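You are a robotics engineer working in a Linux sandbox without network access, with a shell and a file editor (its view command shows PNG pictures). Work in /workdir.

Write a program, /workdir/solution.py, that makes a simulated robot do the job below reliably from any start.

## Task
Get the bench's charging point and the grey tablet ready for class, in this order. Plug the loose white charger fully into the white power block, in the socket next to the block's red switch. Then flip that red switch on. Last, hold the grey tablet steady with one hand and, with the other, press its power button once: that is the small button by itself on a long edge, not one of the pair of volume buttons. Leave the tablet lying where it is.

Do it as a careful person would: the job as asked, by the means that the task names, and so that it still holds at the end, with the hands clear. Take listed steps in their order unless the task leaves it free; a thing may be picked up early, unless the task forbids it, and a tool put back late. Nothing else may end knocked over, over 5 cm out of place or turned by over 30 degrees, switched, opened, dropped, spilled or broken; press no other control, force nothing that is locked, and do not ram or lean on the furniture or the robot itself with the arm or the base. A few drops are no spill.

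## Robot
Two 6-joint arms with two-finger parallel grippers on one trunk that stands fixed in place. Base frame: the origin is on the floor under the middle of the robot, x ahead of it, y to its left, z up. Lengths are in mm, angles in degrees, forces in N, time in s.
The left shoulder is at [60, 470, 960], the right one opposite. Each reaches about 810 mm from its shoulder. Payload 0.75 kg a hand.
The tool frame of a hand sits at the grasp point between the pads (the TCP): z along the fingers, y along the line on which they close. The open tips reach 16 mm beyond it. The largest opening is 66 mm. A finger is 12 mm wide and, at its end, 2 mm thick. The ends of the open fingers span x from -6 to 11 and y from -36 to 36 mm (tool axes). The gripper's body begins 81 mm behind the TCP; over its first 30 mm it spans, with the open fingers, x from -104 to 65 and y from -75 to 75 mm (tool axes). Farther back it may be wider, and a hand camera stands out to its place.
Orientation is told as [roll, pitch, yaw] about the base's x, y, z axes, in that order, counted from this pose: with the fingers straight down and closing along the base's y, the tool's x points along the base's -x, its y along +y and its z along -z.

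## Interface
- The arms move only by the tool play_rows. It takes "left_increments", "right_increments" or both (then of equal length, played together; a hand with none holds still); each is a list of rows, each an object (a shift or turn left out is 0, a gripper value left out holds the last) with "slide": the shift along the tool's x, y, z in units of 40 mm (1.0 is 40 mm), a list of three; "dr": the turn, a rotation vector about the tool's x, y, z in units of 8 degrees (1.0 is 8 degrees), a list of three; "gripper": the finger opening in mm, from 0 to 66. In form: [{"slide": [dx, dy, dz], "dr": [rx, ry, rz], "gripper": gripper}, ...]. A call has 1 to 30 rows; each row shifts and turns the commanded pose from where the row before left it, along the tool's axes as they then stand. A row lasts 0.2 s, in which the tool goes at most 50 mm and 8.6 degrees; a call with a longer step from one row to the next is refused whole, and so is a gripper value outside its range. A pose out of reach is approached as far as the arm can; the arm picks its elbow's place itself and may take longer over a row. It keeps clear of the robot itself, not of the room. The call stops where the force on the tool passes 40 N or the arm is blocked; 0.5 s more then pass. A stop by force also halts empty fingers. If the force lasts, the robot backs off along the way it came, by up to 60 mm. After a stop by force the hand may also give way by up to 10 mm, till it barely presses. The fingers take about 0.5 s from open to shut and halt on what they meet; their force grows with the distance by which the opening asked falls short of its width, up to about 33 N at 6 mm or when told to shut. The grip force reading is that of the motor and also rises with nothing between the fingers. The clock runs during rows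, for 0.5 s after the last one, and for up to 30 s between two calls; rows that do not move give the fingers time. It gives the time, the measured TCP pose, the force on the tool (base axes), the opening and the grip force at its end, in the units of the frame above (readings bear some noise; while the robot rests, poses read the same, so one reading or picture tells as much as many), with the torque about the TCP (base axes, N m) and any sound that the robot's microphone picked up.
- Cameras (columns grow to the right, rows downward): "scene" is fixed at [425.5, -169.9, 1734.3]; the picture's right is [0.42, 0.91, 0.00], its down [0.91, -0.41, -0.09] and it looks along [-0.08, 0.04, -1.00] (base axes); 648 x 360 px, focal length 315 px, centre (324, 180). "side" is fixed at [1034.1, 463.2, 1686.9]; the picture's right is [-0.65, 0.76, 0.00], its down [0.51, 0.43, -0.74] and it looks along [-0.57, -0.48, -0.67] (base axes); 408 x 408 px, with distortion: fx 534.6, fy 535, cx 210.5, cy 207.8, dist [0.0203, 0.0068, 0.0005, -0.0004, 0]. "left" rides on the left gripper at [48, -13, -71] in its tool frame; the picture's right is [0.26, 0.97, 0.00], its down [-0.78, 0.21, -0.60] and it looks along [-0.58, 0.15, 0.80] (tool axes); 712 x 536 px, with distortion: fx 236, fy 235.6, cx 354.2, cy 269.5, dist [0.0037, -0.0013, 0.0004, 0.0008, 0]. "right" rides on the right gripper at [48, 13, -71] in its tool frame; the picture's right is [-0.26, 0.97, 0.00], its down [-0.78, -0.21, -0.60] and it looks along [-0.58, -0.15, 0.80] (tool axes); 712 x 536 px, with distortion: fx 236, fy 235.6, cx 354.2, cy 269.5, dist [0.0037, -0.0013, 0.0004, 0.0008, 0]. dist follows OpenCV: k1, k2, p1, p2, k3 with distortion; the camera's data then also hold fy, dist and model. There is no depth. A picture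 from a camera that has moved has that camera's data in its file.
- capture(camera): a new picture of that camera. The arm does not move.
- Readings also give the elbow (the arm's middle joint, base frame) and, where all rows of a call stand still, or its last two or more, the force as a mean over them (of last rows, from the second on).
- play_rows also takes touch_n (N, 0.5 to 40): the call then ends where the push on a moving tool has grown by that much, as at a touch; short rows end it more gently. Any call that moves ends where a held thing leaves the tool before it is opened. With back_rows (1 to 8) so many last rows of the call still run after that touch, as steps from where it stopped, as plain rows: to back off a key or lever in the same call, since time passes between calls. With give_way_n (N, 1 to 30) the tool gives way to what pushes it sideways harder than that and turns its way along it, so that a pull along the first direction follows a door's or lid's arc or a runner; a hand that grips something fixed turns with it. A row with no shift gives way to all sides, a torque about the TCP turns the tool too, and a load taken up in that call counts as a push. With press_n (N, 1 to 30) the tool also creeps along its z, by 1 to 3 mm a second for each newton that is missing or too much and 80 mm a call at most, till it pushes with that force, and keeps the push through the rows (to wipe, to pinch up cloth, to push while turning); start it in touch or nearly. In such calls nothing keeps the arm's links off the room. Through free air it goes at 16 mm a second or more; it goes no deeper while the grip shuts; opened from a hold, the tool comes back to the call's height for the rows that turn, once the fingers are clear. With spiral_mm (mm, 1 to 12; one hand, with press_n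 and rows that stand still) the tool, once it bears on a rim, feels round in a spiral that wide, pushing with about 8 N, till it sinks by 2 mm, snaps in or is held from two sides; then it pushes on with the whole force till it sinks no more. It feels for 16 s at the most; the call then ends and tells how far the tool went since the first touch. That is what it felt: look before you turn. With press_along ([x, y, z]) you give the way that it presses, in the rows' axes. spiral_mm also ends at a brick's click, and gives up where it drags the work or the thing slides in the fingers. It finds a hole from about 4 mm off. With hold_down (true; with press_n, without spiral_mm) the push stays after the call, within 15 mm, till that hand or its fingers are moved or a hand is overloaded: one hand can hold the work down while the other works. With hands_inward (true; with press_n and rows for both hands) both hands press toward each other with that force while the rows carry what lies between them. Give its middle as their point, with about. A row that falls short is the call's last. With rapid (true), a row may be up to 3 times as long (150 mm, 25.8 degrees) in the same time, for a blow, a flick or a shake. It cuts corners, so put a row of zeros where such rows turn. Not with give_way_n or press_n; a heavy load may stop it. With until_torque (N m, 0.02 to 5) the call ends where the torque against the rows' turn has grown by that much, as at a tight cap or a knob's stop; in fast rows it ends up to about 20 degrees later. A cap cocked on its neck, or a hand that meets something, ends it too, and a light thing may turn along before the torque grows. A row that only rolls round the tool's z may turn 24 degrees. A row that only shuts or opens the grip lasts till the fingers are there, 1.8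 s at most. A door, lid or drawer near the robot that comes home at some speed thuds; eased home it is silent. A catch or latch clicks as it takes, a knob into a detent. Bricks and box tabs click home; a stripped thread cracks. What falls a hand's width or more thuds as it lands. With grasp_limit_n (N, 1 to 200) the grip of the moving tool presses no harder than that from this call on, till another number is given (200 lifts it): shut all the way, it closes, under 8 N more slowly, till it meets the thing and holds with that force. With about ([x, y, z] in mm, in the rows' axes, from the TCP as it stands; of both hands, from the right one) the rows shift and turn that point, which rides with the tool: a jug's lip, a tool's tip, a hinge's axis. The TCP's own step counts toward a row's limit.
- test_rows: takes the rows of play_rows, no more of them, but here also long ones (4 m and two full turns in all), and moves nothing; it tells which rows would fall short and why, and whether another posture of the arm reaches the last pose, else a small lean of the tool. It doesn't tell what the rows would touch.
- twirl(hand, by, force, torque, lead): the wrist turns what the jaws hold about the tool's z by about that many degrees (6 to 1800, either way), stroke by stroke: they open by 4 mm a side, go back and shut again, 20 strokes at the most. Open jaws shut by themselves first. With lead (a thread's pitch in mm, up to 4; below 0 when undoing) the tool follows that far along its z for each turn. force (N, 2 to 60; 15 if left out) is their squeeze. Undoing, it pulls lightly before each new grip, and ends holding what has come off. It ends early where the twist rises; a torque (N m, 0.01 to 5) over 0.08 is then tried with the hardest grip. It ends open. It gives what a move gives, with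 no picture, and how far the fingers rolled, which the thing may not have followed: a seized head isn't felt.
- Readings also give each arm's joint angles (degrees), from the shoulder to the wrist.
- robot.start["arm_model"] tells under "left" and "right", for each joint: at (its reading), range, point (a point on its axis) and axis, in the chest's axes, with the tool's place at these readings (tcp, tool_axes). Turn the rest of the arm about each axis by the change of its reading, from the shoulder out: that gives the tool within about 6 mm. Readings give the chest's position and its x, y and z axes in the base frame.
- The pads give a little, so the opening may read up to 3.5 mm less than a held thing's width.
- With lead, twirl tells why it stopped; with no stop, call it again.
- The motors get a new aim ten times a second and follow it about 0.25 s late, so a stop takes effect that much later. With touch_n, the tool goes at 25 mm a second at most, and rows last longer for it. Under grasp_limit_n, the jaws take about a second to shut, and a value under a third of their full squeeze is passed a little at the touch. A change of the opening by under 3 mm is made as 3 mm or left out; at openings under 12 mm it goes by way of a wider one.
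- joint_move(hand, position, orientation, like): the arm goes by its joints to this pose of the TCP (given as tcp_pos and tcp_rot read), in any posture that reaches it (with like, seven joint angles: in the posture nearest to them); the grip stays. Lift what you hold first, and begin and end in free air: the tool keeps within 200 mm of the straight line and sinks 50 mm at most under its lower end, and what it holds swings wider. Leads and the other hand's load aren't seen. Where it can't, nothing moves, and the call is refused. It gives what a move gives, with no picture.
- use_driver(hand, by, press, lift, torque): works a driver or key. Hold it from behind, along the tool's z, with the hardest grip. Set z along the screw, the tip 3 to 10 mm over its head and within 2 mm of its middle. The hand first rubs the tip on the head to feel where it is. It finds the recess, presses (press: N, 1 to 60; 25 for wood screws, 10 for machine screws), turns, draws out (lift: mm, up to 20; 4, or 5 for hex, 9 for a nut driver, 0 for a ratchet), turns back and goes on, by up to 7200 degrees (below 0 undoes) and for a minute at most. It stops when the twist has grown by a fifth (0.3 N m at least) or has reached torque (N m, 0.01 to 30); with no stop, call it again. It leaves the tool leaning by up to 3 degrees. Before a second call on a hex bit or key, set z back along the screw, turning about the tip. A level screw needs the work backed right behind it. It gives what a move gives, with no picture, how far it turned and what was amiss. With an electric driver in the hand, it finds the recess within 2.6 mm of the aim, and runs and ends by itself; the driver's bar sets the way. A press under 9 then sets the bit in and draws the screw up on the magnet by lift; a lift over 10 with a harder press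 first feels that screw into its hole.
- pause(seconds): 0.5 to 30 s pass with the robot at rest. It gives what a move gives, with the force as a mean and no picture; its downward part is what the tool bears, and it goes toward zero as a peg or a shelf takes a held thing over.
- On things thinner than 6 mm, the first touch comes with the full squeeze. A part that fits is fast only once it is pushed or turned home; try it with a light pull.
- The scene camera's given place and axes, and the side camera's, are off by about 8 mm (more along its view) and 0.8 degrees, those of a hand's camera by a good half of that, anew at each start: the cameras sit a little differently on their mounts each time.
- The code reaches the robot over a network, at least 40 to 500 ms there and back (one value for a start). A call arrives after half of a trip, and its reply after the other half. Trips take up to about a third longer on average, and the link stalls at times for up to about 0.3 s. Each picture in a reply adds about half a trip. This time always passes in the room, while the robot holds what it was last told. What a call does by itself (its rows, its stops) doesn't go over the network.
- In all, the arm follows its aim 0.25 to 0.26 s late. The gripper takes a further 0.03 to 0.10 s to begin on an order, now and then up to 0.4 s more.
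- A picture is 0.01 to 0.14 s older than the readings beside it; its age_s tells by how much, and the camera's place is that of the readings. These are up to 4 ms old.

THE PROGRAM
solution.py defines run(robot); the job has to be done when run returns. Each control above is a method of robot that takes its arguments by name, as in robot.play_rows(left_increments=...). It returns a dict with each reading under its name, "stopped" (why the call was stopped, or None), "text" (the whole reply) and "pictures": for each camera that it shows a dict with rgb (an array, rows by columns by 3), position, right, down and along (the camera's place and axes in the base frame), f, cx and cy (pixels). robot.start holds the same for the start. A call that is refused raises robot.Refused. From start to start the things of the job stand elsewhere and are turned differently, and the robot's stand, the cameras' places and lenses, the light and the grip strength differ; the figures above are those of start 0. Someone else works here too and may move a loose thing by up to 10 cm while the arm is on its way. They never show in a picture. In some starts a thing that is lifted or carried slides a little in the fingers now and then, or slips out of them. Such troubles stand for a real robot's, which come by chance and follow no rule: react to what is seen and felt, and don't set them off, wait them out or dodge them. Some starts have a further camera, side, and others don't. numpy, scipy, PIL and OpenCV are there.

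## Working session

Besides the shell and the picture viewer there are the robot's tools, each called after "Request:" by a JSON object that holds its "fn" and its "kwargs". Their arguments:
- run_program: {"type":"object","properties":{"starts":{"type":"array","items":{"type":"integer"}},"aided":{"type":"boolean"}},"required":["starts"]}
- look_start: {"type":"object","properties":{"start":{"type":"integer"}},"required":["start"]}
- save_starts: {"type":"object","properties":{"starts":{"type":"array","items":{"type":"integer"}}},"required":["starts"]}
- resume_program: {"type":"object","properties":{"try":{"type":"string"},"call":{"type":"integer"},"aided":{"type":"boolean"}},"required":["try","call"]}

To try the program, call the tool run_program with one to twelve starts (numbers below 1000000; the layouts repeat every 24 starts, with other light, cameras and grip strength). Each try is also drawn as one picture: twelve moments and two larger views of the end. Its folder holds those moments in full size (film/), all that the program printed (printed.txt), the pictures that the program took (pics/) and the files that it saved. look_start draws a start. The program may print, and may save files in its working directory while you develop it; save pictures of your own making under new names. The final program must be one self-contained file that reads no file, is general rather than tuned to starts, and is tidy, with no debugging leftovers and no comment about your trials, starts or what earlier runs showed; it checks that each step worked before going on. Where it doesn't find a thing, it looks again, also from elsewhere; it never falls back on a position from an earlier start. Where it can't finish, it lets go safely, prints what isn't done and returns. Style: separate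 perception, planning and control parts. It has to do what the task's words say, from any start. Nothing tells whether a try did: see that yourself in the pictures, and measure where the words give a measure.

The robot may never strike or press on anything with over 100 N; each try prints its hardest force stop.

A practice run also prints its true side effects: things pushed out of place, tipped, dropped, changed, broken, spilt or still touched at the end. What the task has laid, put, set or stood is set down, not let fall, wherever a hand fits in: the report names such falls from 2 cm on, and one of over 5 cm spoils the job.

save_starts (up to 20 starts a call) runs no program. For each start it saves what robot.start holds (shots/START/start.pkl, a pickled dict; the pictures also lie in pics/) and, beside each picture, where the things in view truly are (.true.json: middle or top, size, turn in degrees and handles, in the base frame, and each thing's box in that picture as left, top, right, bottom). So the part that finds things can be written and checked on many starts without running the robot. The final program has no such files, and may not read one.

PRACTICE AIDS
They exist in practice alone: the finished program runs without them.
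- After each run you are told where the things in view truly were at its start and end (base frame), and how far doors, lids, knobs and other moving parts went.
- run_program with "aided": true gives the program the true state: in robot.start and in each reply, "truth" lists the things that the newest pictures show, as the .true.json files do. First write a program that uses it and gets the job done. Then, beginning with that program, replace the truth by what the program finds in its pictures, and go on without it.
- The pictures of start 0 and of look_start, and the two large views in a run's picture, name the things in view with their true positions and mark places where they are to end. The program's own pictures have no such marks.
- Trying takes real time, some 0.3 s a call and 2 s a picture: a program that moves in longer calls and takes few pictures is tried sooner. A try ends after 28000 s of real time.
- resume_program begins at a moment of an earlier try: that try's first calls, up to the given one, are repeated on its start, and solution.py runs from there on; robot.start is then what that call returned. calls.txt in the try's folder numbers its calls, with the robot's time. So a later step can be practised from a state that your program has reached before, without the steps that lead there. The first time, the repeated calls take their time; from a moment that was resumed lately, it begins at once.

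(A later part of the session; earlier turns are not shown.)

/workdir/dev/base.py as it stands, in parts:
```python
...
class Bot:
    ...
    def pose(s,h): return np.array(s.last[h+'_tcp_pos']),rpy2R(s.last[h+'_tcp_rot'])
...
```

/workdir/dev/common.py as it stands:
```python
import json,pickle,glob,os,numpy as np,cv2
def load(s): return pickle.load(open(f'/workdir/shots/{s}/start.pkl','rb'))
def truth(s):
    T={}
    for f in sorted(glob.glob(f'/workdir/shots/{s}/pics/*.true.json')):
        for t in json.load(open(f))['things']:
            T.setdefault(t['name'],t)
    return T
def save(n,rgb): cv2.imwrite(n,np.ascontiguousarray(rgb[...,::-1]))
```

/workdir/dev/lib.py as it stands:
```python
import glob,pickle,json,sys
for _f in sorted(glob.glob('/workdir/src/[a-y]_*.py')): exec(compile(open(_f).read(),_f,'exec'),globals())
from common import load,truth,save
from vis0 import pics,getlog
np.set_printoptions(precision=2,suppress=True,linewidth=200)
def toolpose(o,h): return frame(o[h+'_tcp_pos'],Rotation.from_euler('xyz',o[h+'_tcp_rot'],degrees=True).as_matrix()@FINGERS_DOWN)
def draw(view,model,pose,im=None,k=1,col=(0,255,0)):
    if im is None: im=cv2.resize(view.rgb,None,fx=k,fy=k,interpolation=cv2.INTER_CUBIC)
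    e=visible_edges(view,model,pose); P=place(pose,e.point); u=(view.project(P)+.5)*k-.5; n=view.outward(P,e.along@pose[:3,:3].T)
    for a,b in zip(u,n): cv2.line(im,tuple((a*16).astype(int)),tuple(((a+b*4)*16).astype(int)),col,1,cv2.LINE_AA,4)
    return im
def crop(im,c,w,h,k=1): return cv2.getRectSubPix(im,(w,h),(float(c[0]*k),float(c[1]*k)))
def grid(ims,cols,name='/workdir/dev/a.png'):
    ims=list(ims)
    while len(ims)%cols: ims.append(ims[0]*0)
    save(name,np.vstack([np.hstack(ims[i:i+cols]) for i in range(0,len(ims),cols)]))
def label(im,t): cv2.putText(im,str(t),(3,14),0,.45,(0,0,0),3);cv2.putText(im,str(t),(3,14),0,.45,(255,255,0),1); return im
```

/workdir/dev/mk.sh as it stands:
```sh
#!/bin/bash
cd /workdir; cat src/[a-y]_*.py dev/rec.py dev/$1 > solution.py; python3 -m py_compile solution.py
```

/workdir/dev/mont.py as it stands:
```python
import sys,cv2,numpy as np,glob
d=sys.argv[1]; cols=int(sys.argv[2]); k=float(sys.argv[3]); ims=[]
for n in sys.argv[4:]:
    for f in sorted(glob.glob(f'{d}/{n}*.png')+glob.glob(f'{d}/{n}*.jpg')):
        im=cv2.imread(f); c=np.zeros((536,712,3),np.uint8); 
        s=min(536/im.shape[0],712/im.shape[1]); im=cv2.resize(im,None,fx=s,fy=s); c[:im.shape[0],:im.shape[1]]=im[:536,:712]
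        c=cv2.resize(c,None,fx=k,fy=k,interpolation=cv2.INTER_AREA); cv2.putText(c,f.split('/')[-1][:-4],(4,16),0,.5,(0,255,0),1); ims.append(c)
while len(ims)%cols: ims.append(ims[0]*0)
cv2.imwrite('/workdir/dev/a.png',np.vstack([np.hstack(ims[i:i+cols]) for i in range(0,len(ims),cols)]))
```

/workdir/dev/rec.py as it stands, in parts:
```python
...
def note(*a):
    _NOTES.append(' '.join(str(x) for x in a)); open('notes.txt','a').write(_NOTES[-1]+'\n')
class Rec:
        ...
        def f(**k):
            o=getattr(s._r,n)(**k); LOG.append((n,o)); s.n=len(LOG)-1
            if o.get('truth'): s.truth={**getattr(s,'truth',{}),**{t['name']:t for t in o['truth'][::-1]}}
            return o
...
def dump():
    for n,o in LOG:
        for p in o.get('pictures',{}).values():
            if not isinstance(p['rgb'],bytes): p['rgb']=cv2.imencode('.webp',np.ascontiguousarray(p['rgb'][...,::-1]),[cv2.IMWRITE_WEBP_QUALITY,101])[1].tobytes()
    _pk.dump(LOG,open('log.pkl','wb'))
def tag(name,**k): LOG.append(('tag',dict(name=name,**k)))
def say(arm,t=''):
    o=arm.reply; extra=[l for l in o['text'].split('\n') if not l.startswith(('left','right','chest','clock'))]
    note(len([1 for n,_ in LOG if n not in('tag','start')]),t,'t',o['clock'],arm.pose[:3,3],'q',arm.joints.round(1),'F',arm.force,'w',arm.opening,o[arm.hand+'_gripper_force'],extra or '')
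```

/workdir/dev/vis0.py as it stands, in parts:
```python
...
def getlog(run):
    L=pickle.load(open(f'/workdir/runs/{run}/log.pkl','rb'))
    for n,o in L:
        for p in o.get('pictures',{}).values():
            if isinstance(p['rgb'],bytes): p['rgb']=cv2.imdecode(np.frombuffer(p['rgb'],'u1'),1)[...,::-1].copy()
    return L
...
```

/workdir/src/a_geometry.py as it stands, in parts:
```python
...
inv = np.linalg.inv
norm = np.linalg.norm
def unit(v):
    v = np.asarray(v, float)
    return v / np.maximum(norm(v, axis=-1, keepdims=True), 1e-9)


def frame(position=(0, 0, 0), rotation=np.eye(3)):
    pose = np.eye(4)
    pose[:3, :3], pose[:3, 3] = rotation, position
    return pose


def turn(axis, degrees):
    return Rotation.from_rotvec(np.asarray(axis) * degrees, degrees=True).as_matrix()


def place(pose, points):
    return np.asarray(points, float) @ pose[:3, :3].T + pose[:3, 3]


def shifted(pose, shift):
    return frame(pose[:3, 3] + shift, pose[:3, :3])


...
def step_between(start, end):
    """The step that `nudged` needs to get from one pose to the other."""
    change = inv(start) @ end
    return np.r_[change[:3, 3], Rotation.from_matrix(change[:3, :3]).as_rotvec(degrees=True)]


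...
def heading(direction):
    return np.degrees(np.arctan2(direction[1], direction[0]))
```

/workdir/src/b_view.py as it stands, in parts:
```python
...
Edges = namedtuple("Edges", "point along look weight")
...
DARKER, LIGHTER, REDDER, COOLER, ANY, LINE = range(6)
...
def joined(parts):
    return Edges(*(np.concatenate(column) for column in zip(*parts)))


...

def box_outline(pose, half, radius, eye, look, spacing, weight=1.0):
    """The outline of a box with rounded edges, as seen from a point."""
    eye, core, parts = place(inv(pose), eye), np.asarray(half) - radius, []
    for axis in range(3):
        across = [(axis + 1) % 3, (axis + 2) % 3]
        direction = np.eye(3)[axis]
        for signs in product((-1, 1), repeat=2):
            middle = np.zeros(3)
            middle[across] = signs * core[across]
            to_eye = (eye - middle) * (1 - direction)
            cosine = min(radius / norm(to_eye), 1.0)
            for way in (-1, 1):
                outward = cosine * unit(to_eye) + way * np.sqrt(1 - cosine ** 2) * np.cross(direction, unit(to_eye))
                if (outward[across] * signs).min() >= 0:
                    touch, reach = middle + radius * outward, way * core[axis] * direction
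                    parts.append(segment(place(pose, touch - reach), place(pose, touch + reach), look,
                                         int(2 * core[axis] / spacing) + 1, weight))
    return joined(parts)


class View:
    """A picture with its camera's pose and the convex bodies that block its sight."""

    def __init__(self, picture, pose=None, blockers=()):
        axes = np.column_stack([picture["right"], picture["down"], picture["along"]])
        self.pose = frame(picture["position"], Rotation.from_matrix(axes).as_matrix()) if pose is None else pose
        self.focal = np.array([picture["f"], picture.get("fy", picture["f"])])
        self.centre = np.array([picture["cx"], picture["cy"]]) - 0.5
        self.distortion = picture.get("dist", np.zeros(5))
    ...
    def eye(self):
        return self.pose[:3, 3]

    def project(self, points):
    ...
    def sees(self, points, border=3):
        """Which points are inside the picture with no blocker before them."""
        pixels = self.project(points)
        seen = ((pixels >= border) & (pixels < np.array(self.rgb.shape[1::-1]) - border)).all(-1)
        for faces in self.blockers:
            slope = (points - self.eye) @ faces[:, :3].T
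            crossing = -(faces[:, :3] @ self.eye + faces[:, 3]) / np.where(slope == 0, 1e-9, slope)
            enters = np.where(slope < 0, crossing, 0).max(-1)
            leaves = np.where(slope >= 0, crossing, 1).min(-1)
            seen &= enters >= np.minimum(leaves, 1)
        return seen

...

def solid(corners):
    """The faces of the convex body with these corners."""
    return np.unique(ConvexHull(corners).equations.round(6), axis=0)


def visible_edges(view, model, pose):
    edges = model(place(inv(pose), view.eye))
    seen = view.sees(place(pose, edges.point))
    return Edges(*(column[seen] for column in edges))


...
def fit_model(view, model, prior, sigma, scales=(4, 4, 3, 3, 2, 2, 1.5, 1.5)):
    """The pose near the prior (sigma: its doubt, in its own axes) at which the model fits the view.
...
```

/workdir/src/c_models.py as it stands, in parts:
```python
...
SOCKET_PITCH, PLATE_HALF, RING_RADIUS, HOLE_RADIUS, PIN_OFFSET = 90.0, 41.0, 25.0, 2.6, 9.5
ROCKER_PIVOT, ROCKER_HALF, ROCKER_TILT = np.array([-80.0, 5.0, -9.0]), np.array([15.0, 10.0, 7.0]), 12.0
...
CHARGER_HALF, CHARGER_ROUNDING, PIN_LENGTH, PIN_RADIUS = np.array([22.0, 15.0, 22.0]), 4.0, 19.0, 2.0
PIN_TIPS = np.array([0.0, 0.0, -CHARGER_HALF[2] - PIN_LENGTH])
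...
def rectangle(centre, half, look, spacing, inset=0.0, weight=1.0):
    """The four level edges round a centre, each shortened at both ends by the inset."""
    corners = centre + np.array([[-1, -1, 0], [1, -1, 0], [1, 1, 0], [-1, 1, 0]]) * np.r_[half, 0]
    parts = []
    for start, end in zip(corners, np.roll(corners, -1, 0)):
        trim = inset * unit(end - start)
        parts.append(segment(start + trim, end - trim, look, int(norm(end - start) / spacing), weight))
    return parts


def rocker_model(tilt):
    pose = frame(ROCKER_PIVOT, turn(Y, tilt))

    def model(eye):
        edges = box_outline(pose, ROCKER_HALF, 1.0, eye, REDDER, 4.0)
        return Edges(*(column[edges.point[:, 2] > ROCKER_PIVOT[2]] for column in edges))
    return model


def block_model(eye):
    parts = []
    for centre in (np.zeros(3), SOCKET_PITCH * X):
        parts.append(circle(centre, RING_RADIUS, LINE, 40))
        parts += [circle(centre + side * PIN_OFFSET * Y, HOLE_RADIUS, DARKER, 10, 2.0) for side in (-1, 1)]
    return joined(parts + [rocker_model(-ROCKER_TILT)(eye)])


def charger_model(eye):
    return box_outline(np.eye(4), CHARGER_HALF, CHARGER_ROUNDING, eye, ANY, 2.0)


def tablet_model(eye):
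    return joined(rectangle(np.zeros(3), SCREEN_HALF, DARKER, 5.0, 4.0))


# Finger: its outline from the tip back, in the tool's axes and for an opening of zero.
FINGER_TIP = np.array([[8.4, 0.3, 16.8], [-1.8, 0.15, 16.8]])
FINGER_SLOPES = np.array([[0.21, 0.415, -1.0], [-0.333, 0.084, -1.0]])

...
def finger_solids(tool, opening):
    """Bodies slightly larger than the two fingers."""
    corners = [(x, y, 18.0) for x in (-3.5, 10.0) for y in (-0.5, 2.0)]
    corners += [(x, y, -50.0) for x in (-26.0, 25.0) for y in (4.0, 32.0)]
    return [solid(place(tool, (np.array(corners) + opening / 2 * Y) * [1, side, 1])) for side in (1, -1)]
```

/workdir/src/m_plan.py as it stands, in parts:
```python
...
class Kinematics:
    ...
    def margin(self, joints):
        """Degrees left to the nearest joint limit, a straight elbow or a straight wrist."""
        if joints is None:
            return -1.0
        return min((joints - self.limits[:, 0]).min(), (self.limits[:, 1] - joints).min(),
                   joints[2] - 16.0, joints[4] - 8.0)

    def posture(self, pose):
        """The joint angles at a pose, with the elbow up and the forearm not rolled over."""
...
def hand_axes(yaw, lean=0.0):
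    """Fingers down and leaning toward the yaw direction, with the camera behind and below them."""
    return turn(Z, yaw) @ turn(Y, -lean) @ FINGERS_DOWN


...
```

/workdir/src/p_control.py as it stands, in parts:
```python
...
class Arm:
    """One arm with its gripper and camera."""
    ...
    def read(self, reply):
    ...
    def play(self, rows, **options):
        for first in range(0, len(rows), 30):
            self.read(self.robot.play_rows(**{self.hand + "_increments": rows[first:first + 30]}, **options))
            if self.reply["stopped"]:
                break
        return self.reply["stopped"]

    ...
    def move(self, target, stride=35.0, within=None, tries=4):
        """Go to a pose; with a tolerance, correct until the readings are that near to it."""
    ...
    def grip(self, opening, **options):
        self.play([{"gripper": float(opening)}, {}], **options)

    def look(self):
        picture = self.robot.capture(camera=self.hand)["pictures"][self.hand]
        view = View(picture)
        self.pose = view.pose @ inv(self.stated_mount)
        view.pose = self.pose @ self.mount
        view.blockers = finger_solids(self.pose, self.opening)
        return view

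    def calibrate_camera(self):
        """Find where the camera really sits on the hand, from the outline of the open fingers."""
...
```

View /workdir/dev/a.png

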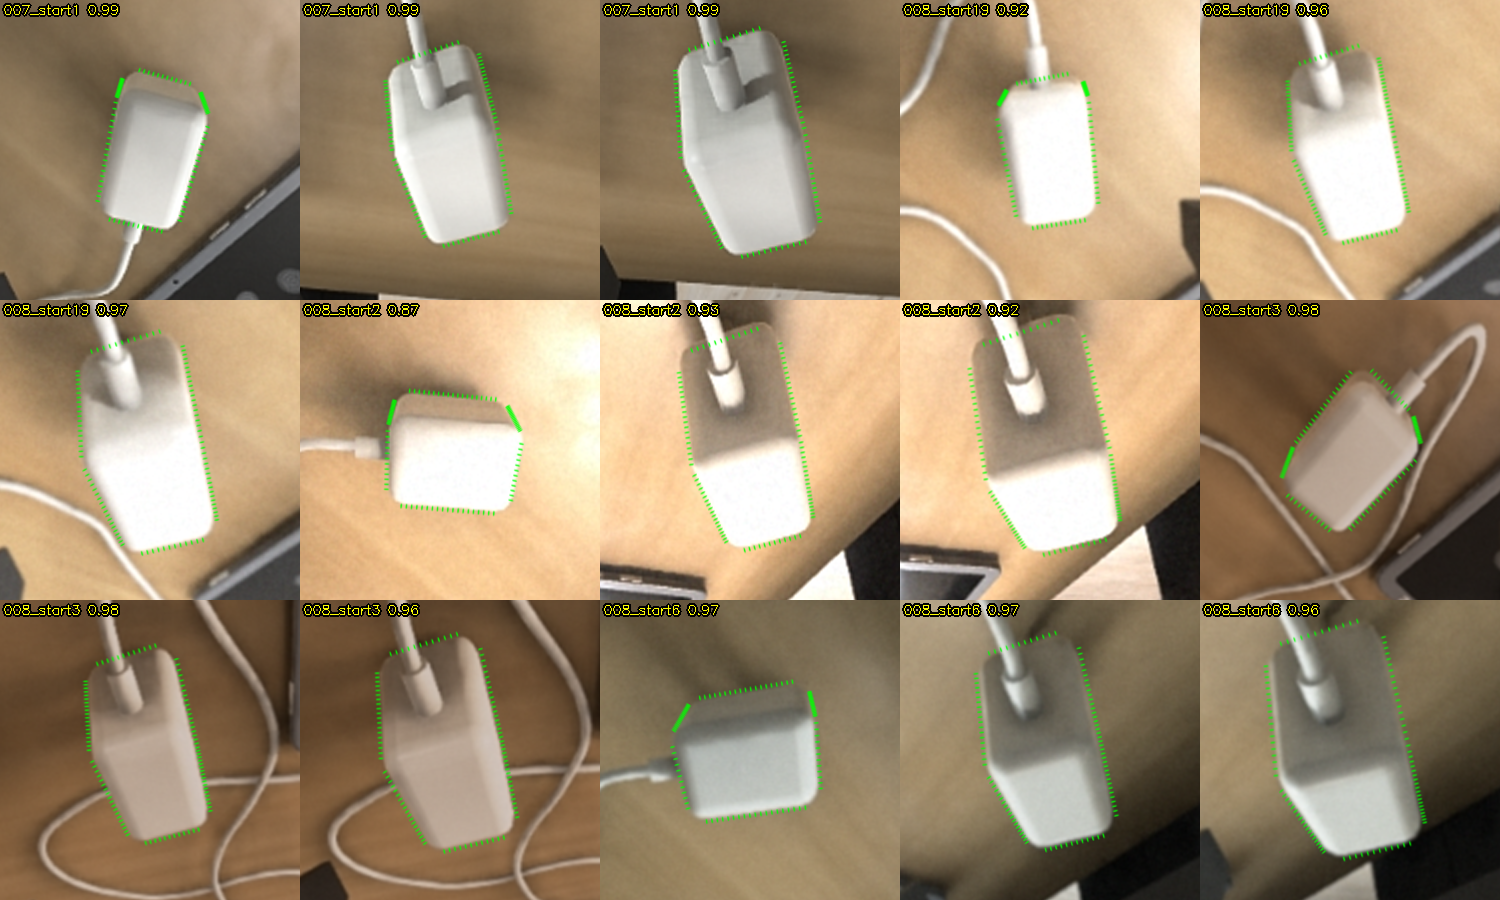

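```bash
cd /workdir; cat >> src/m_plan.py <<'E'


# The hand's bulk in the tool's axes, as points with the room that each needs round it.
HAND = np.array([(x, y, 16.0, 2.0) for x in (-6.0, 11.0) for y in (-36.0, 36.0)]
                + [(x, y, z, 6.0) for x in (-104.0, 0.0, 65.0) for y in (-75.0, 0.0, 75.0) for z in (-81.0, -111.0)]
                + [(48.0, y, -71.0, 24.0) for y in (-13.0, 13.0)]
                + [(0.0, 0.0, z, 50.0) for z in (-150.0, -200.0)])
PADS = np.array([3.3, 0.0, 10.0])
STAND_FRONT, STAND_TOP = 185.0, 835.0


def hand_clearance(tool, floor):
    """How far the hand stays above a level and from the robot's stand."""
    points = place(tool, HAND[:, :3])
    to_stand = np.maximum(points[:, 0] - STAND_FRONT, points[:, 2] - STAND_TOP)
    return (np.minimum(points[:, 2] - floor, to_stand) - HAND[:, 3]).min()


def with_point_at(axes, point, where):
    """The tool pose with these axes that brings a point of the hand to a place."""
    return frame(where - axes @ point, axes)


def backed(tool, distance, rise=0.0):
    return shifted(tool @ frame([0, 0, -distance]), rise * Z)
E
cat > dev/e4.py <<'E'
def run(robot):
    robot=Rec(robot); T={t['name']:t for t in robot.start['truth'][::-1]}
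    try:
        R,L=Arm(robot,'right'),Arm(robot,'left')
        L.move(frame([330,380,1000],hand_axes(0)))
        so=np.array(T['desk socket']['centre'])+[0,0,10]; ch=np.array(T['charger']['centre'])+[0,0,9.5]; yaw=T['charger']['yaw']
        tag('truth',so=so,ch=ch,yaw=yaw)
        R.move(frame(so+[-60,0,140],hand_axes(20,10))); R.calibrate_camera(); tag('mount',mount=R.mount,stated=R.stated_mount)
        def see(name,model,prior,sigma):
            tag(name,prior=prior); v=R.look(); f=fit_model(v,model,prior,sigma); tag('fit',pose=f.pose,tool=R.pose,what=name)
            note('   see',name,round(f.support,2),f.seen,step_between(prior,f.pose)); return f.pose
        B=see('blk',block_model,frame(so),[12,12,10,4,4,4])
        R.move(frame(ch+[0,0,110],hand_axes(60,0)))
        C=see('ch',charger_model,frame(ch,turn(Z,yaw)),[12,12,10,4,4,4]); C=frame(C[:3,3],turn(Z,heading(C[:3,0])))
        K=R.kinematics; best=None
        for side in(180,0):
          for lean in (45,40,35,30,25,20):
            G=with_point_at(hand_axes(side,lean),PADS,[0,0,4.])
            S=frame(so+[0,0,22],turn(Z,90-side))@G
            m=min(K.margin(K.posture(P)) for P in (C@G,backed(C@G,70,20),S,shifted(S,[0,0,45])))
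            cl=hand_clearance(C@G,695)
            sc=min(m,8)+min(cl,10)*.5-abs(lean-35)*.2+(side==180)*5
            if m>0 and cl>0 and (best is None or sc>best[0]): best=(sc,G,side,lean,m,cl)
        note('grasp',best[2:]);G=best[1];side=best[2]
        R.move(backed(C@G,70,70)); R.move(backed(C@G,65,15))
        C=see('ch',charger_model,C,[8,8,8,4,4,4])
        R.move(backed(C@G,22),stride=15,within=3); say(R,'near')
        C=see('ch',charger_model,C,[3,3,3,2,2,2])
        for i in range(3):
            R.move(C@G,stride=8,within=1.5); say(R,'at')
            C=see('ch',charger_model,C,[2,2,2,1.5,1.5,1.5]); e=step_between(C@G,R.pose); note('   off',e)
            if abs(e[1])<1 and norm(e[:3])<3: break
        R.grip(0); say(R,'shut')
        C=see('held',charger_model,C,[2,2,2,2,2,2]); H=inv(R.pose)@C; note('   hold',step_between(inv(G),H))
        R.move(shifted(R.pose,[0,0,30]),stride=12); say(R,'up')
        C=see('held',charger_model,R.pose@H,[2,2,2,2,2,2]); H=inv(R.pose)@C; note('   hold',step_between(inv(G),H))
        def over(h): return B@frame([0,0,41+h],turn(Z,90-side))@inv(H)
        B=frame(B[:3,3],turn(Z,heading(B[:3,0])))
        R.move(shifted(R.pose,[0,0,over(30)[2,3]-R.pose[2,3]]),stride=20)
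        R.move(over(30),stride=25); say(R,'over')
        for h,sg in ((15,[8,8,8,4,4,4]),(8,[3,3,3,2,2,2]),(5,[2,2,2,1,1,1]),(5,[2,2,2,1,1,1])):
            tag('both'); v=R.look(); fc=fit_model(v,charger_model,R.pose@H,[2,2,2,2,2,2]); H=inv(R.pose)@fc.pose
            v.blockers.append(solid(place(fc.pose,np.array(list(product((-24,24),(-17,17),(-24,24)))))))
            fb=fit_model(v,block_model,B,sg); B=fb.pose; tag('fit',pose=B,ch=fc.pose,tool=R.pose)
            note('   both',round(fc.support,2),round(fb.support,2),fb.seen,'hold',step_between(inv(G),H),'tips',place(inv(B)@fc.pose,PIN_TIPS),step_between(B@frame([0,0,0],turn(Z,90-side)),fc.pose)[3:])
            R.move(over(h),stride=8,within=.8); say(R,'hover')
        R.move(over(-8),stride=3); say(R,'down'); R.look()
        down=(R.pose[:3,:3].T@-B[:3,2]).tolist()
        R.play([{}]*10,press_n=20,spiral_mm=4,press_along=down); say(R,'press'); R.look()
        note(robot.truth.get('charger'))
    finally: dump()
E
dev/mk.sh e4.py
```

```text
(no output)
```

Request:
{"fn": "run_program", "kwargs": {"starts": [0], "aided": true}}

```text
start 0: the program ran to its end; ended at 76 s after 53 calls; force stops 0; side effects: charger is still touched; picture: runs/009_start0/film.png
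truly, at the start (base frame, mm): charger middle [291.0, -62.0, 736.0], turned -65.0 degrees; desk socket middle [627.0, -285.0, 746.0], turned -90.0 degrees; power block switch middle [547.0, -280.0, 748.0], turned to -12.0 degrees (shut -12.0, open 12.0); tablet middle [340.0, 70.0, 710.0], turned 90.0 degrees; grey tablet power button middle [418.0, 2.0, 712.0], slid to -0.0 (shut 0.0, open 0.0); charging plug middle [465.0, 51.0, 708.0], turned 0.0 degrees; charging lead middle [452.0, -59.0, 711.0]
truly, at the end (base frame, mm): charger middle [624.0, -293.0, 782.0], turned -92.0 degrees; desk socket middle [627.0, -285.0, 746.0], turned -90.0 degrees; power block switch middle [547.0, -280.0, 748.0], turned to -12.0 degrees (shut -12.0, open 12.0); tablet middle [340.0, 70.0, 710.0], turned 90.0 degrees; grey tablet power button middle [418.0, 2.0, 712.0], slid to -0.0 (shut 0.0, open 0.0); charging lead middle [586.0, -105.0, 719.0]; spray bottle trigger middle [780.0, 13.0, 930.0], turned to -0.0 degrees (shut 0.0, open 20.0); spray bottle middle [780.0, 50.0, 840.0], turned 90.0 degrees; tablet middle [510.0, 565.0, 710.0], turned 176.0 degrees; charging plug middle [465.0, 51.0, 708.0], turned 0.0 degrees; grey tablet volume down button middle [306.0, 2.0, 712.0], slid to -0.0 (shut 0.0, open 0.0)
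truly, parts that move: power block switch turns from -12 (shut) to 12 (open) degrees: -12 at the start, -12 to -12 on the way, -12 at the end; grey tablet power button slides from 0 (shut) to 0 (open) mm: -0 at the start, -0 to -0 on the way, -0 at the end; spray bottle trigger turns from 0 (shut) to 20 (open) degrees: -0 at the start, -0 to -0 on the way, -0 at the end; grey tablet volume up button slides from 0 (shut) to 0 (open) mm: -0 at the start, -0 to -0 on the way, -0 at the end; grey tablet volume down button slides from 0 (shut) to 0 (open) mm: -0 at the start, -0 to -0 on the way, -0 at the end
```

```bash
cd /workdir; d=$(ls -d runs/* | tail -1); cat $d/notes.txt; python3 dev/mont.py $d/pics 3 0.75 $(ls $d/pics | grep png | tail -9 | cut -c1-3)
```

```text
   see blk 0.9 142 [ 3.88 -7.36 -2.02 -4.13 -1.53  1.77]
   see ch 0.85 100 [ 7.85  7.79 -6.42  1.12 -5.88  1.75]
grasp (180, 35, np.float64(10.095148754852673), np.float64(36.752812391071416))
   see ch 0.91 100 [ -6.65 -20.76  -5.62   0.65  -0.28   2.35]
11 near t 19.4 [286.2 -83.4 763. ] q [  45.7   35.7  108.    56.9   40.2 -119.4] F [  8.3   8.8 -10.5] w 66.0 0.0 
   see ch 0.62 100 [-8.08  1.29 -7.51 -0.02 -0.   -1.79]
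14 at t 22.9 [278.6 -63.4 739.8] q [  48.6   39.8  106.    61.9   36.7 -120.6] F [-7.1 -9.9  6.3] w 66.0 0.1 
   see ch 0.91 100 [-2.73  1.87 10.34 -0.13 -0.13 -1.35]
   off [ 8.47  1.86  7.03 -0.61 -0.16 -0.77]
19 at t 27.9 [276.9 -62.2 748.2] q [  48.9   38.5  106.3   60.9   37.  -117.6] F [ 4.6  6.  -9.7] w 66.0 0.0 
   see ch 0.59 100 [-0.69  1.29 -4.34 -1.02 -2.36 -0.7 ]
   off [ 1.4   4.44 -3.04 -0.32 -2.47 -0.55]
24 at t 32.8 [279.4 -59.4 745.8] q [  49.9   38.8  104.7   55.5   36.  -111.6] F [ 6.3  7.9 -9.5] w 66.0 0.1 
   see ch 0.67 100 [ 1.41  0.04 -0.3  -0.56 -1.49  2.13]
   off [ 0.54  1.12  0.13  1.61 -1.17  1.07]
26 shut t 35.4 [281.1 -60.1 746.3] q [  49.7   38.7  104.9   56.    35.8 -112.2] F [ 9.9  9.9 -3.7] w 29.4 33.0 
   see held 0.72 87 [-0.48  1.9   0.95 -0.57 -2.71  0.89]
   hold [-1.65  1.69  0.77 -1.5  -4.07  2.89]
28 up t 37.4 [280.5 -61.5 774.1] q [  49.7   34.5  105.5   51.2   38.  -106.2] F [  8.7  10.1 -10.7] w 29.4 32.0 
   see held 0.64 82 [ 2.9  -1.46  1.46 -2.34 -0.67  1.98]
   hold [-0.16  1.31  2.55 -3.85 -4.71  4.76]
31 over t 43.8 [ 625.  -291.8  828.6] q [   5.1   53.2   58.7   44.1   66.7 -100.7] F [-24.5  -1.6   1.4] w 29.4 33.0 
   both 0.79 0.92 128 hold [ 0.66  1.3   3.54 -0.89 -8.33  0.97] tips [ 10.81 -10.76  33.49] [ 2.04  1.94 -4.36]
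36 hover t 49.3 [ 614.2 -280.9  809.4] q [   6.6   56.5   55.2   41.4   70.3 -100.5] F [25.1  3.1 -8.7] w 29.4 32.6 
   both 0.8 0.92 120 hold [ 0.99  0.48  3.62 -1.17 -8.64  2.74] tips [-4.16  0.02 15.33] [-0.47 -0.11  2.22]
41 hover t 54.3 [ 618.8 -282.2  805.3] q [   6.4   56.3   56.5   42.5   67.6 -100.5] F [ 6.3 -1.1  3. ] w 29.3 32.8 
   both 0.7 0.94 110 hold [ -0.77   1.85   0.91  -4.6  -14.56   2.77] tips [ 0.39 -3.27  7.21] [-3.37 -5.72 -0.06]
46 hover t 59.6 [ 616.4 -285.6  803.2] q [   4.6   55.1   62.4   50.6   64.5 -110.3] F [ 5.1 -1.6  3.6] w 29.0 31.9 
   both 0.85 0.94 112 hold [ -0.74   1.15   0.45  -3.98 -14.91   2.19] tips [ 2.84 -4.29  5.66] [ 1.09 -0.69 -1.2 ]
49 hover t 62.5 [ 614.4 -283.2  801.7] q [   4.7   56.2   60.7   50.5   66.7 -109.9] F [-22.8  -2.3   4.3] w 29.0 31.7 
50 down t 64.4 [ 615.6 -282.6  793.6] q [   4.6   57.2   60.8   51.7   65.8 -111.5] F [-4.4 -0.8  7.8] w 29.0 31.9 
52 press t 75.8 [ 610.8 -286.9  786.9] q [   3.8   56.2   65.3   55.2   63.2 -116.5] F [-12.5   0.2   1.6] w 29.0 31.4 ['the right tool went since the first touch: [-4.3, -5.6, -7.1]', 'stopped in row 10 (right hand): it sank and bears again, or is held from two sides; the commanded pose is now the measured one']
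{'name': 'charger', 'centre': [624.0, -293.0, 782.0], 'size': [44.0, 30.0, 63.0], 'yaw': -92.0, 'tilt': 18, 'foot_top_z': [744.0, 820.0]}
```

View /workdir/dev/a.png

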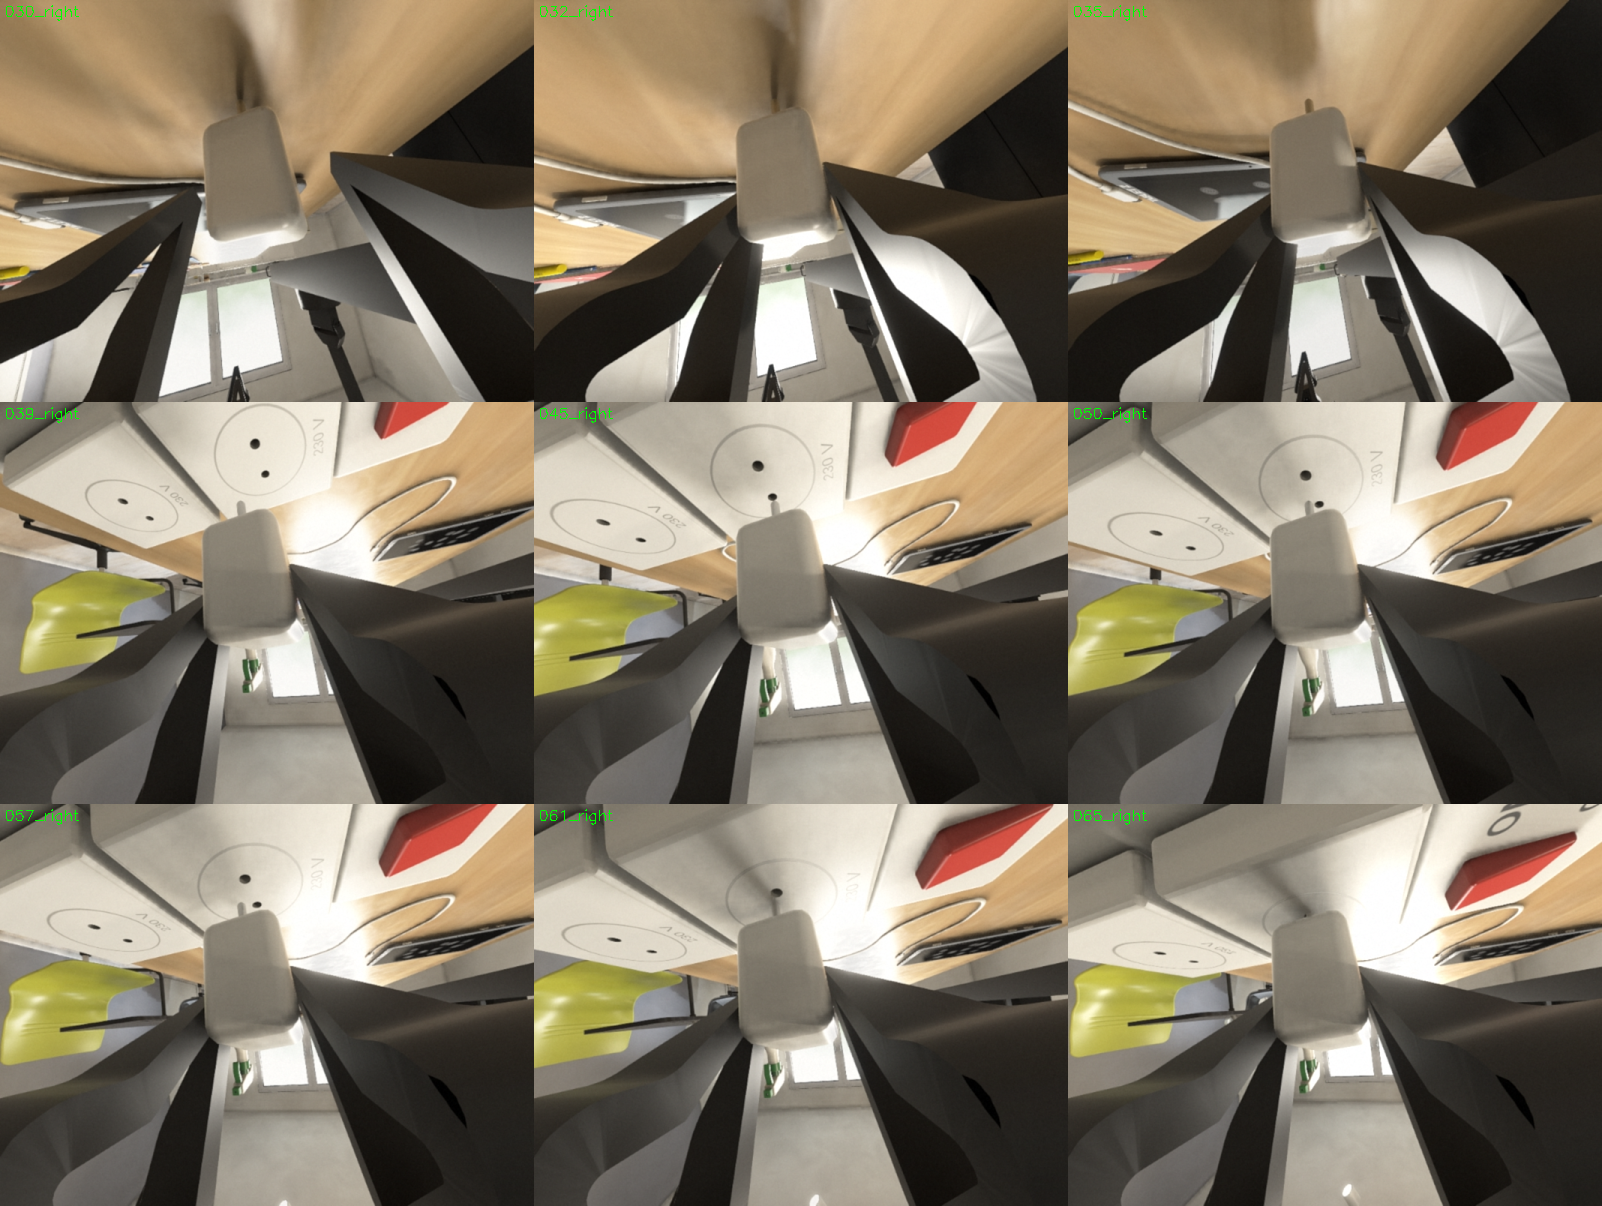

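```bash
cd /workdir/dev; cat > t2.py <<'E'
from lib import *
run=sys.argv[1]
L=getlog(run); tags={o['name']:o for n,o in L if n=='tag'}
mount=tags['mount']['mount']; stated=tags['mount']['stated']
ims=[]
for i,(n,o) in enumerate(L):
    if n=='capture' and i+1<len(L) and L[i+1][0]=='tag' and L[i+1][1]['name']=='fit':
        t=L[i+1][1]
        if t.get('what')=='blk': continue
        v=View(o['pictures']['right']); tool=v.pose@inv(stated); v.pose=tool@mount
        P=t.get('ch',t['pose'])
        ims.append(label(crop(draw(v,charger_model,P,k=2),v.project(place(P,[0,0,-5])),380,500,2),i))
grid(ims[1:13],4)
E
python3 t2.py 009_start0
```

```text
(no output)
```

View /workdir/dev/a.png

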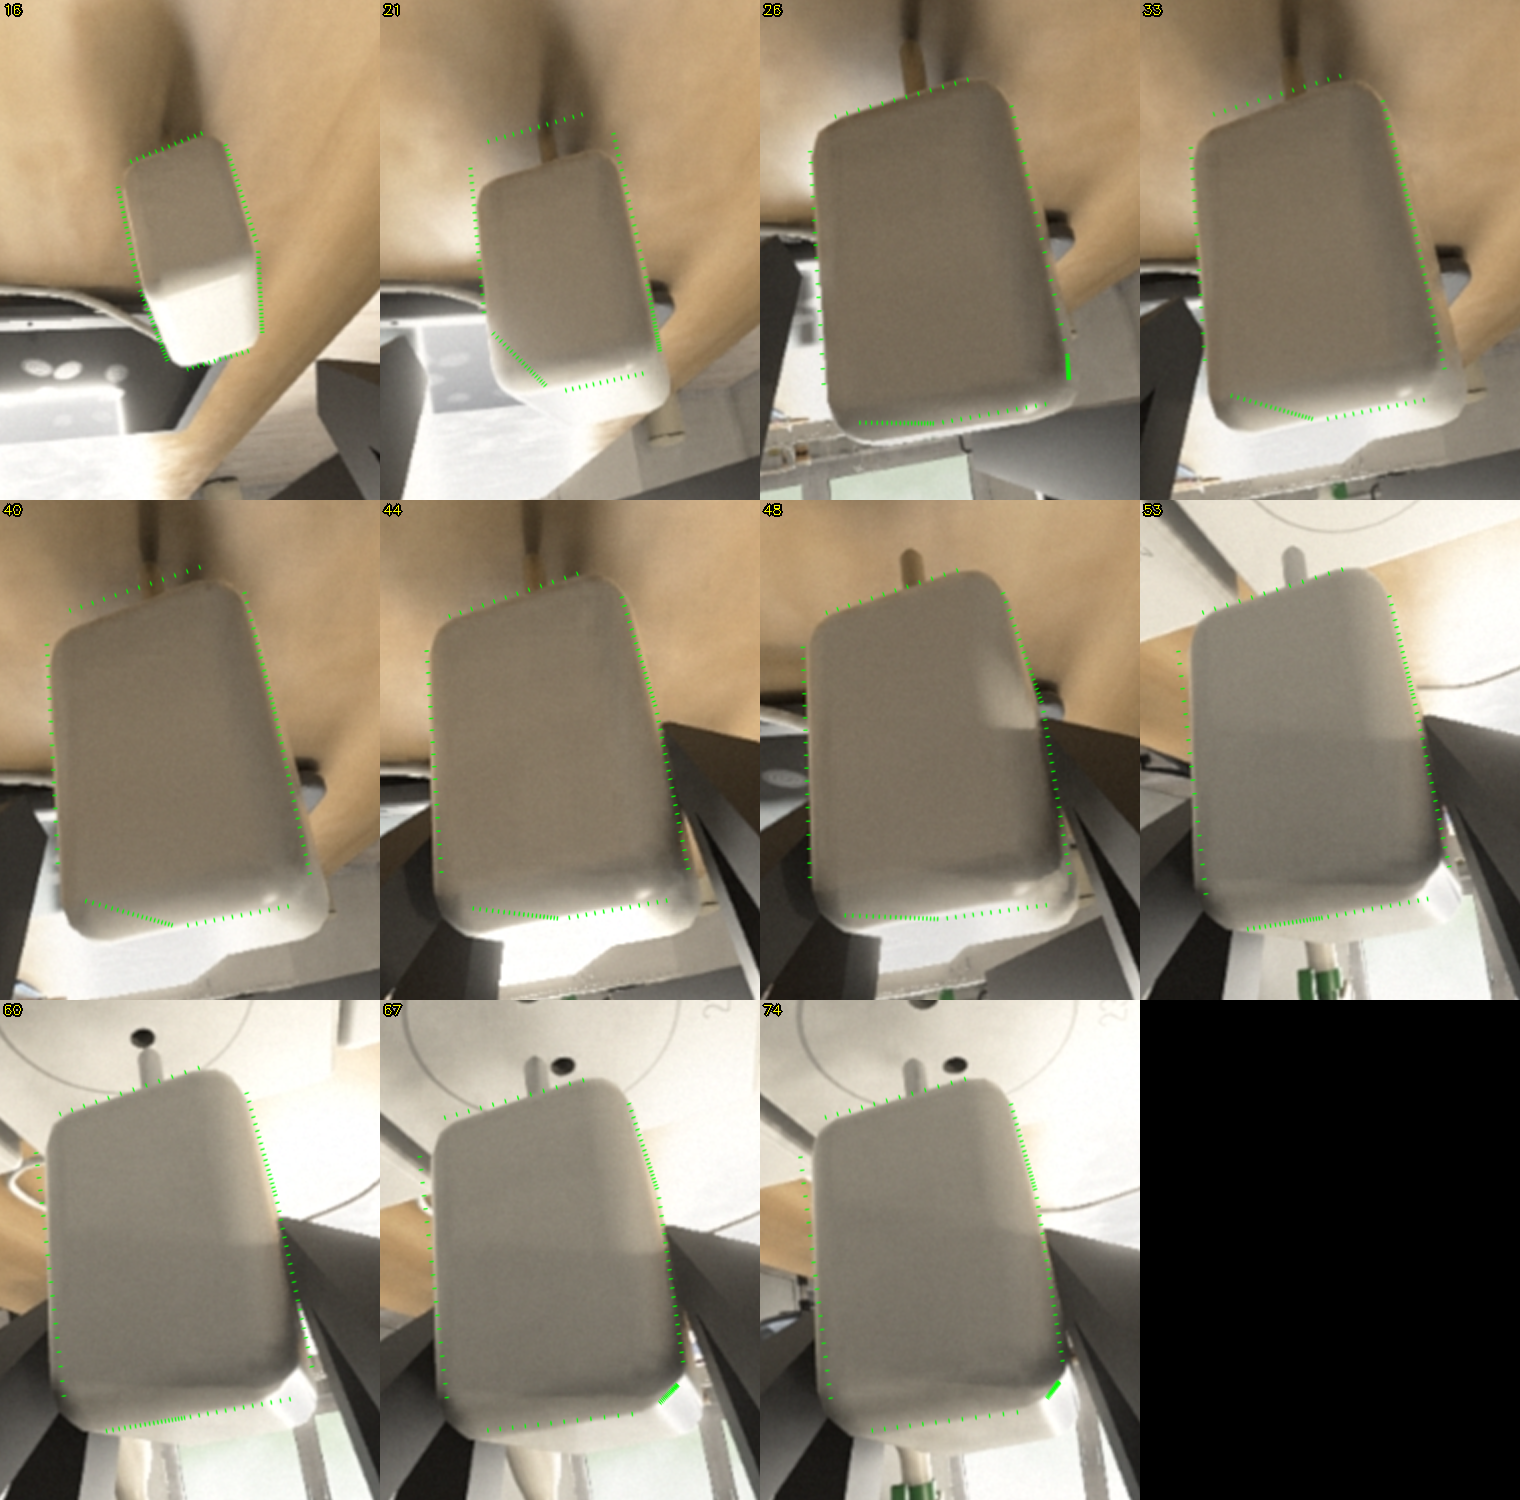

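```bash
cd /workdir; python3 - <<'E'
import re
s=open('src/b_view.py').read()
a=s.index('def box_outline'); b=s.index('class View')
s=s[:a]+'''def only(edges, kept):
    return Edges(*(column[kept] for column in edges))


def corners(half):
    return np.array(list(product((-1, 1), repeat=3))) * half


def outline(centres, radius, eye, look, count, weight=1.0):
    """The outline of the convex body that equal balls span, as seen from a point."""
    ahead = unit(centres.mean(0) - eye)
    right = unit(np.cross(ahead, np.eye(3)[np.abs(ahead).argmin()]))
    down = np.cross(ahead, right)
    rays = unit(centres - eye)[:, None]
    sine = np.minimum(radius / norm(centres - eye, axis=1), 0.99)[:, None, None]
    angle = np.arange(32)[:, None] * np.pi / 16
    sideways = unit(np.cross(rays, np.cos(angle) * right + np.sin(angle) * down))
    rim = (centres[:, None] + radius * (np.sqrt(1 - sine ** 2) * sideways - sine * rays) - eye).reshape(-1, 3)
    ring = ConvexHull(rim @ np.c_[right, -down] / np.maximum(rim @ ahead, 1.0)[:, None]).vertices
    rim = rim[np.r_[ring, ring[0]]]
    way = np.r_[0, np.cumsum(norm(np.diff(unit(rim), axis=0), axis=1))]
    stations = (np.arange(count) + 0.5) / count * way[-1]
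    spread = np.c_[rim, np.ones(len(rim))] / norm(rim, axis=1)[:, None]
    blend = np.column_stack([np.interp(stations, way, column) for column in spread.T])
    along = unit(np.diff(rim, axis=0))[np.searchsorted(way, stations) - 1]
    return Edges(eye + blend[:, :3] / blend[:, 3:], along, np.full(count, look), np.full(count, weight))


def solid(points):
    """The faces of the convex body with these corners."""
    return np.unique(ConvexHull(points).equations.round(6), axis=0)


def hidden(points, eye, faces):
    """Which points lie in or behind a convex body."""
    slope = (points - eye) @ faces[:, :3].T
    crossing = -(faces[:, :3] @ eye + faces[:, 3]) / np.where(slope == 0, 1e-9, slope)
    return np.where(slope < 0, crossing, 0).max(-1) < np.minimum(np.where(slope >= 0, crossing, 1).min(-1), 1)


'''+s[b:]
a=s.index("            slope = (points - self.eye)"); b=s.index("        return seen")
s=s[:a]+"            seen &= ~hidden(points, self.eye, faces)\n"+s[b:]
a=s.index('def solid(corners)'); b=s.index('def visible_edges')
s=s[:a]+s[b:]
s=s.replace('''    seen = view.sees(place(pose, edges.point))
    return Edges(*(column[seen] for column in edges))''','''    return only(edges, view.sees(place(pose, edges.point)))''')
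open('src/b_view.py','w').write(s)
s=open('src/c_models.py').read()
a=s.index('def rocker_model'); b=s.index('def block_model')
s=s[:a]+'''def rocker_model(tilt):
    centres = place(frame(ROCKER_PIVOT, turn(Y, tilt)), corners(ROCKER_HALF - 1))

    def model(eye):
        edges = outline(centres, 1.0, eye, REDDER, 30)
        return only(edges, edges.point[:, 2] > ROCKER_PIVOT[2])
    return model


'''+s[b:]
a=s.index('def charger_model'); b=s.index('def tablet_model')
s=s[:a]+'''def charger_model(eye):
    parts = [outline(corners(CHARGER_HALF - CHARGER_ROUNDING), CHARGER_ROUNDING, eye, ANY, 120)]
    body = solid(corners(CHARGER_HALF - 0.5))
    for side in (-1, 1):
        centres = np.array([PIN_TIPS + PIN_RADIUS * Z, -CHARGER_HALF * Z]) + side * PIN_OFFSET * X
        pin = outline(centres, PIN_RADIUS, eye, ANY, 36, 1.5)
        parts.append(only(pin, ~hidden(pin.point, eye, body)))
    return joined(parts)


'''+s[b:]
s=s.replace('''    corners = centre + np''','''    ring = centre + np''').replace("zip(corners, np.roll(corners, -1, 0))","zip(ring, np.roll(ring, -1, 0))")
s=s.replace("    corners = [(x","    points = [(x").replace("    corners += [(x","    points += [(x").replace("np.array(corners) + opening","np.array(points) + opening")
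open('src/c_models.py','w').write(s)
E
cd dev; cat > t3.py <<'E'
from lib import *
run=sys.argv[1]
L=getlog(run); tags={o['name']:o for n,o in L if n=='tag'}
mount=tags['mount']['mount']; stated=tags['mount']['stated']
ims=[];C=None;H=None;w=66
for i,(n,o) in enumerate(L):
    w=o.get('right_width',w)
    if n=='capture' and i+1<len(L) and L[i+1][0]=='tag' and L[i+1][1]['name']=='fit':
        t=L[i+1][1]
        if t.get('what')=='blk' or i<16: continue
        v=View(o['pictures']['right']); tool=v.pose@inv(stated); v.pose=tool@mount;v.blockers=finger_solids(tool,w)
        if C is None: C=t['pose']; C0=C
        if w<40:
            if H is None: H=H0=inv(tool)@C
            C0=tool@H0
        f=fit_model(v,charger_model,C0,[2,2,2,2,2,2],scales=(3,3,2,2,1.5)); P=C=f.pose
        print(i,round(f.support,2),step_between(C0,P),f.spread, place(inv(tool)@P,[0,0,0]) if w<40 else '')
        ims.append(label(crop(draw(v,charger_model,P,k=2),v.project(place(P,[0,0,-5])),380,500,2),i))
grid(ims[:12],4)
E
python3 t3.py 009_start0
```

```text
16 0.88 [-0.35 -0.25 -0.51 -0.84 -1.72  0.69] [0.39 0.12 0.47 0.33 0.89 0.46] 
21 0.66 [-5.86  0.24  3.76 -0.09 -0.42 -0.67] [0.23 0.14 0.2  0.23 0.55 0.54] 
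26 0.51 [-4.21  2.93  4.04 -1.62  2.73 -0.78] [0.18 0.09 0.09 0.33 0.33 0.36] 
33 0.61 [-7.07  1.47  4.68  1.01 -0.1  -1.44] [0.16 0.09 0.12 0.24 0.31 0.34] 
40 0.51 [-7.78  2.83 -2.08 -0.61 -0.77  0.57] [0.21 0.09 0.19 0.31 0.45 0.37] 
44 0.75 [-3.88  4.67 -0.24 -3.38 -1.53  1.47] [0.18 0.13 0.19 0.31 0.46 0.51] [ 3.48 -2.63 15.6 ]
48 0.71 [-3.89  4.64 -0.21 -3.27 -1.49  1.12] [0.19 0.14 0.22 0.32 0.47 0.58] [ 3.46 -2.61 15.58]
53 0.72 [-2.76  4.2   1.22 -2.88 -1.7   0.47] [0.17 0.11 0.19 0.27 0.43 0.45] [ 3.64 -2.24 13.75]
60 0.63 [-2.46  3.51  1.33 -2.68 -2.08  2.09] [0.18 0.14 0.21 0.32 0.55 0.55] [ 3.88 -1.58 13.47]
67 0.63 [-2.53  3.58  1.53 -4.05 -2.05  0.93] [0.21 0.13 0.24 0.42 0.57 0.5 ] [ 3.7  -1.64 13.34]
74 0.6 [-3.07  3.36 -0.69 -1.81  0.17  2.55] [0.18 0.14 0.19 0.32 0.47 0.57] [ 4.48 -1.39 15.48]
```

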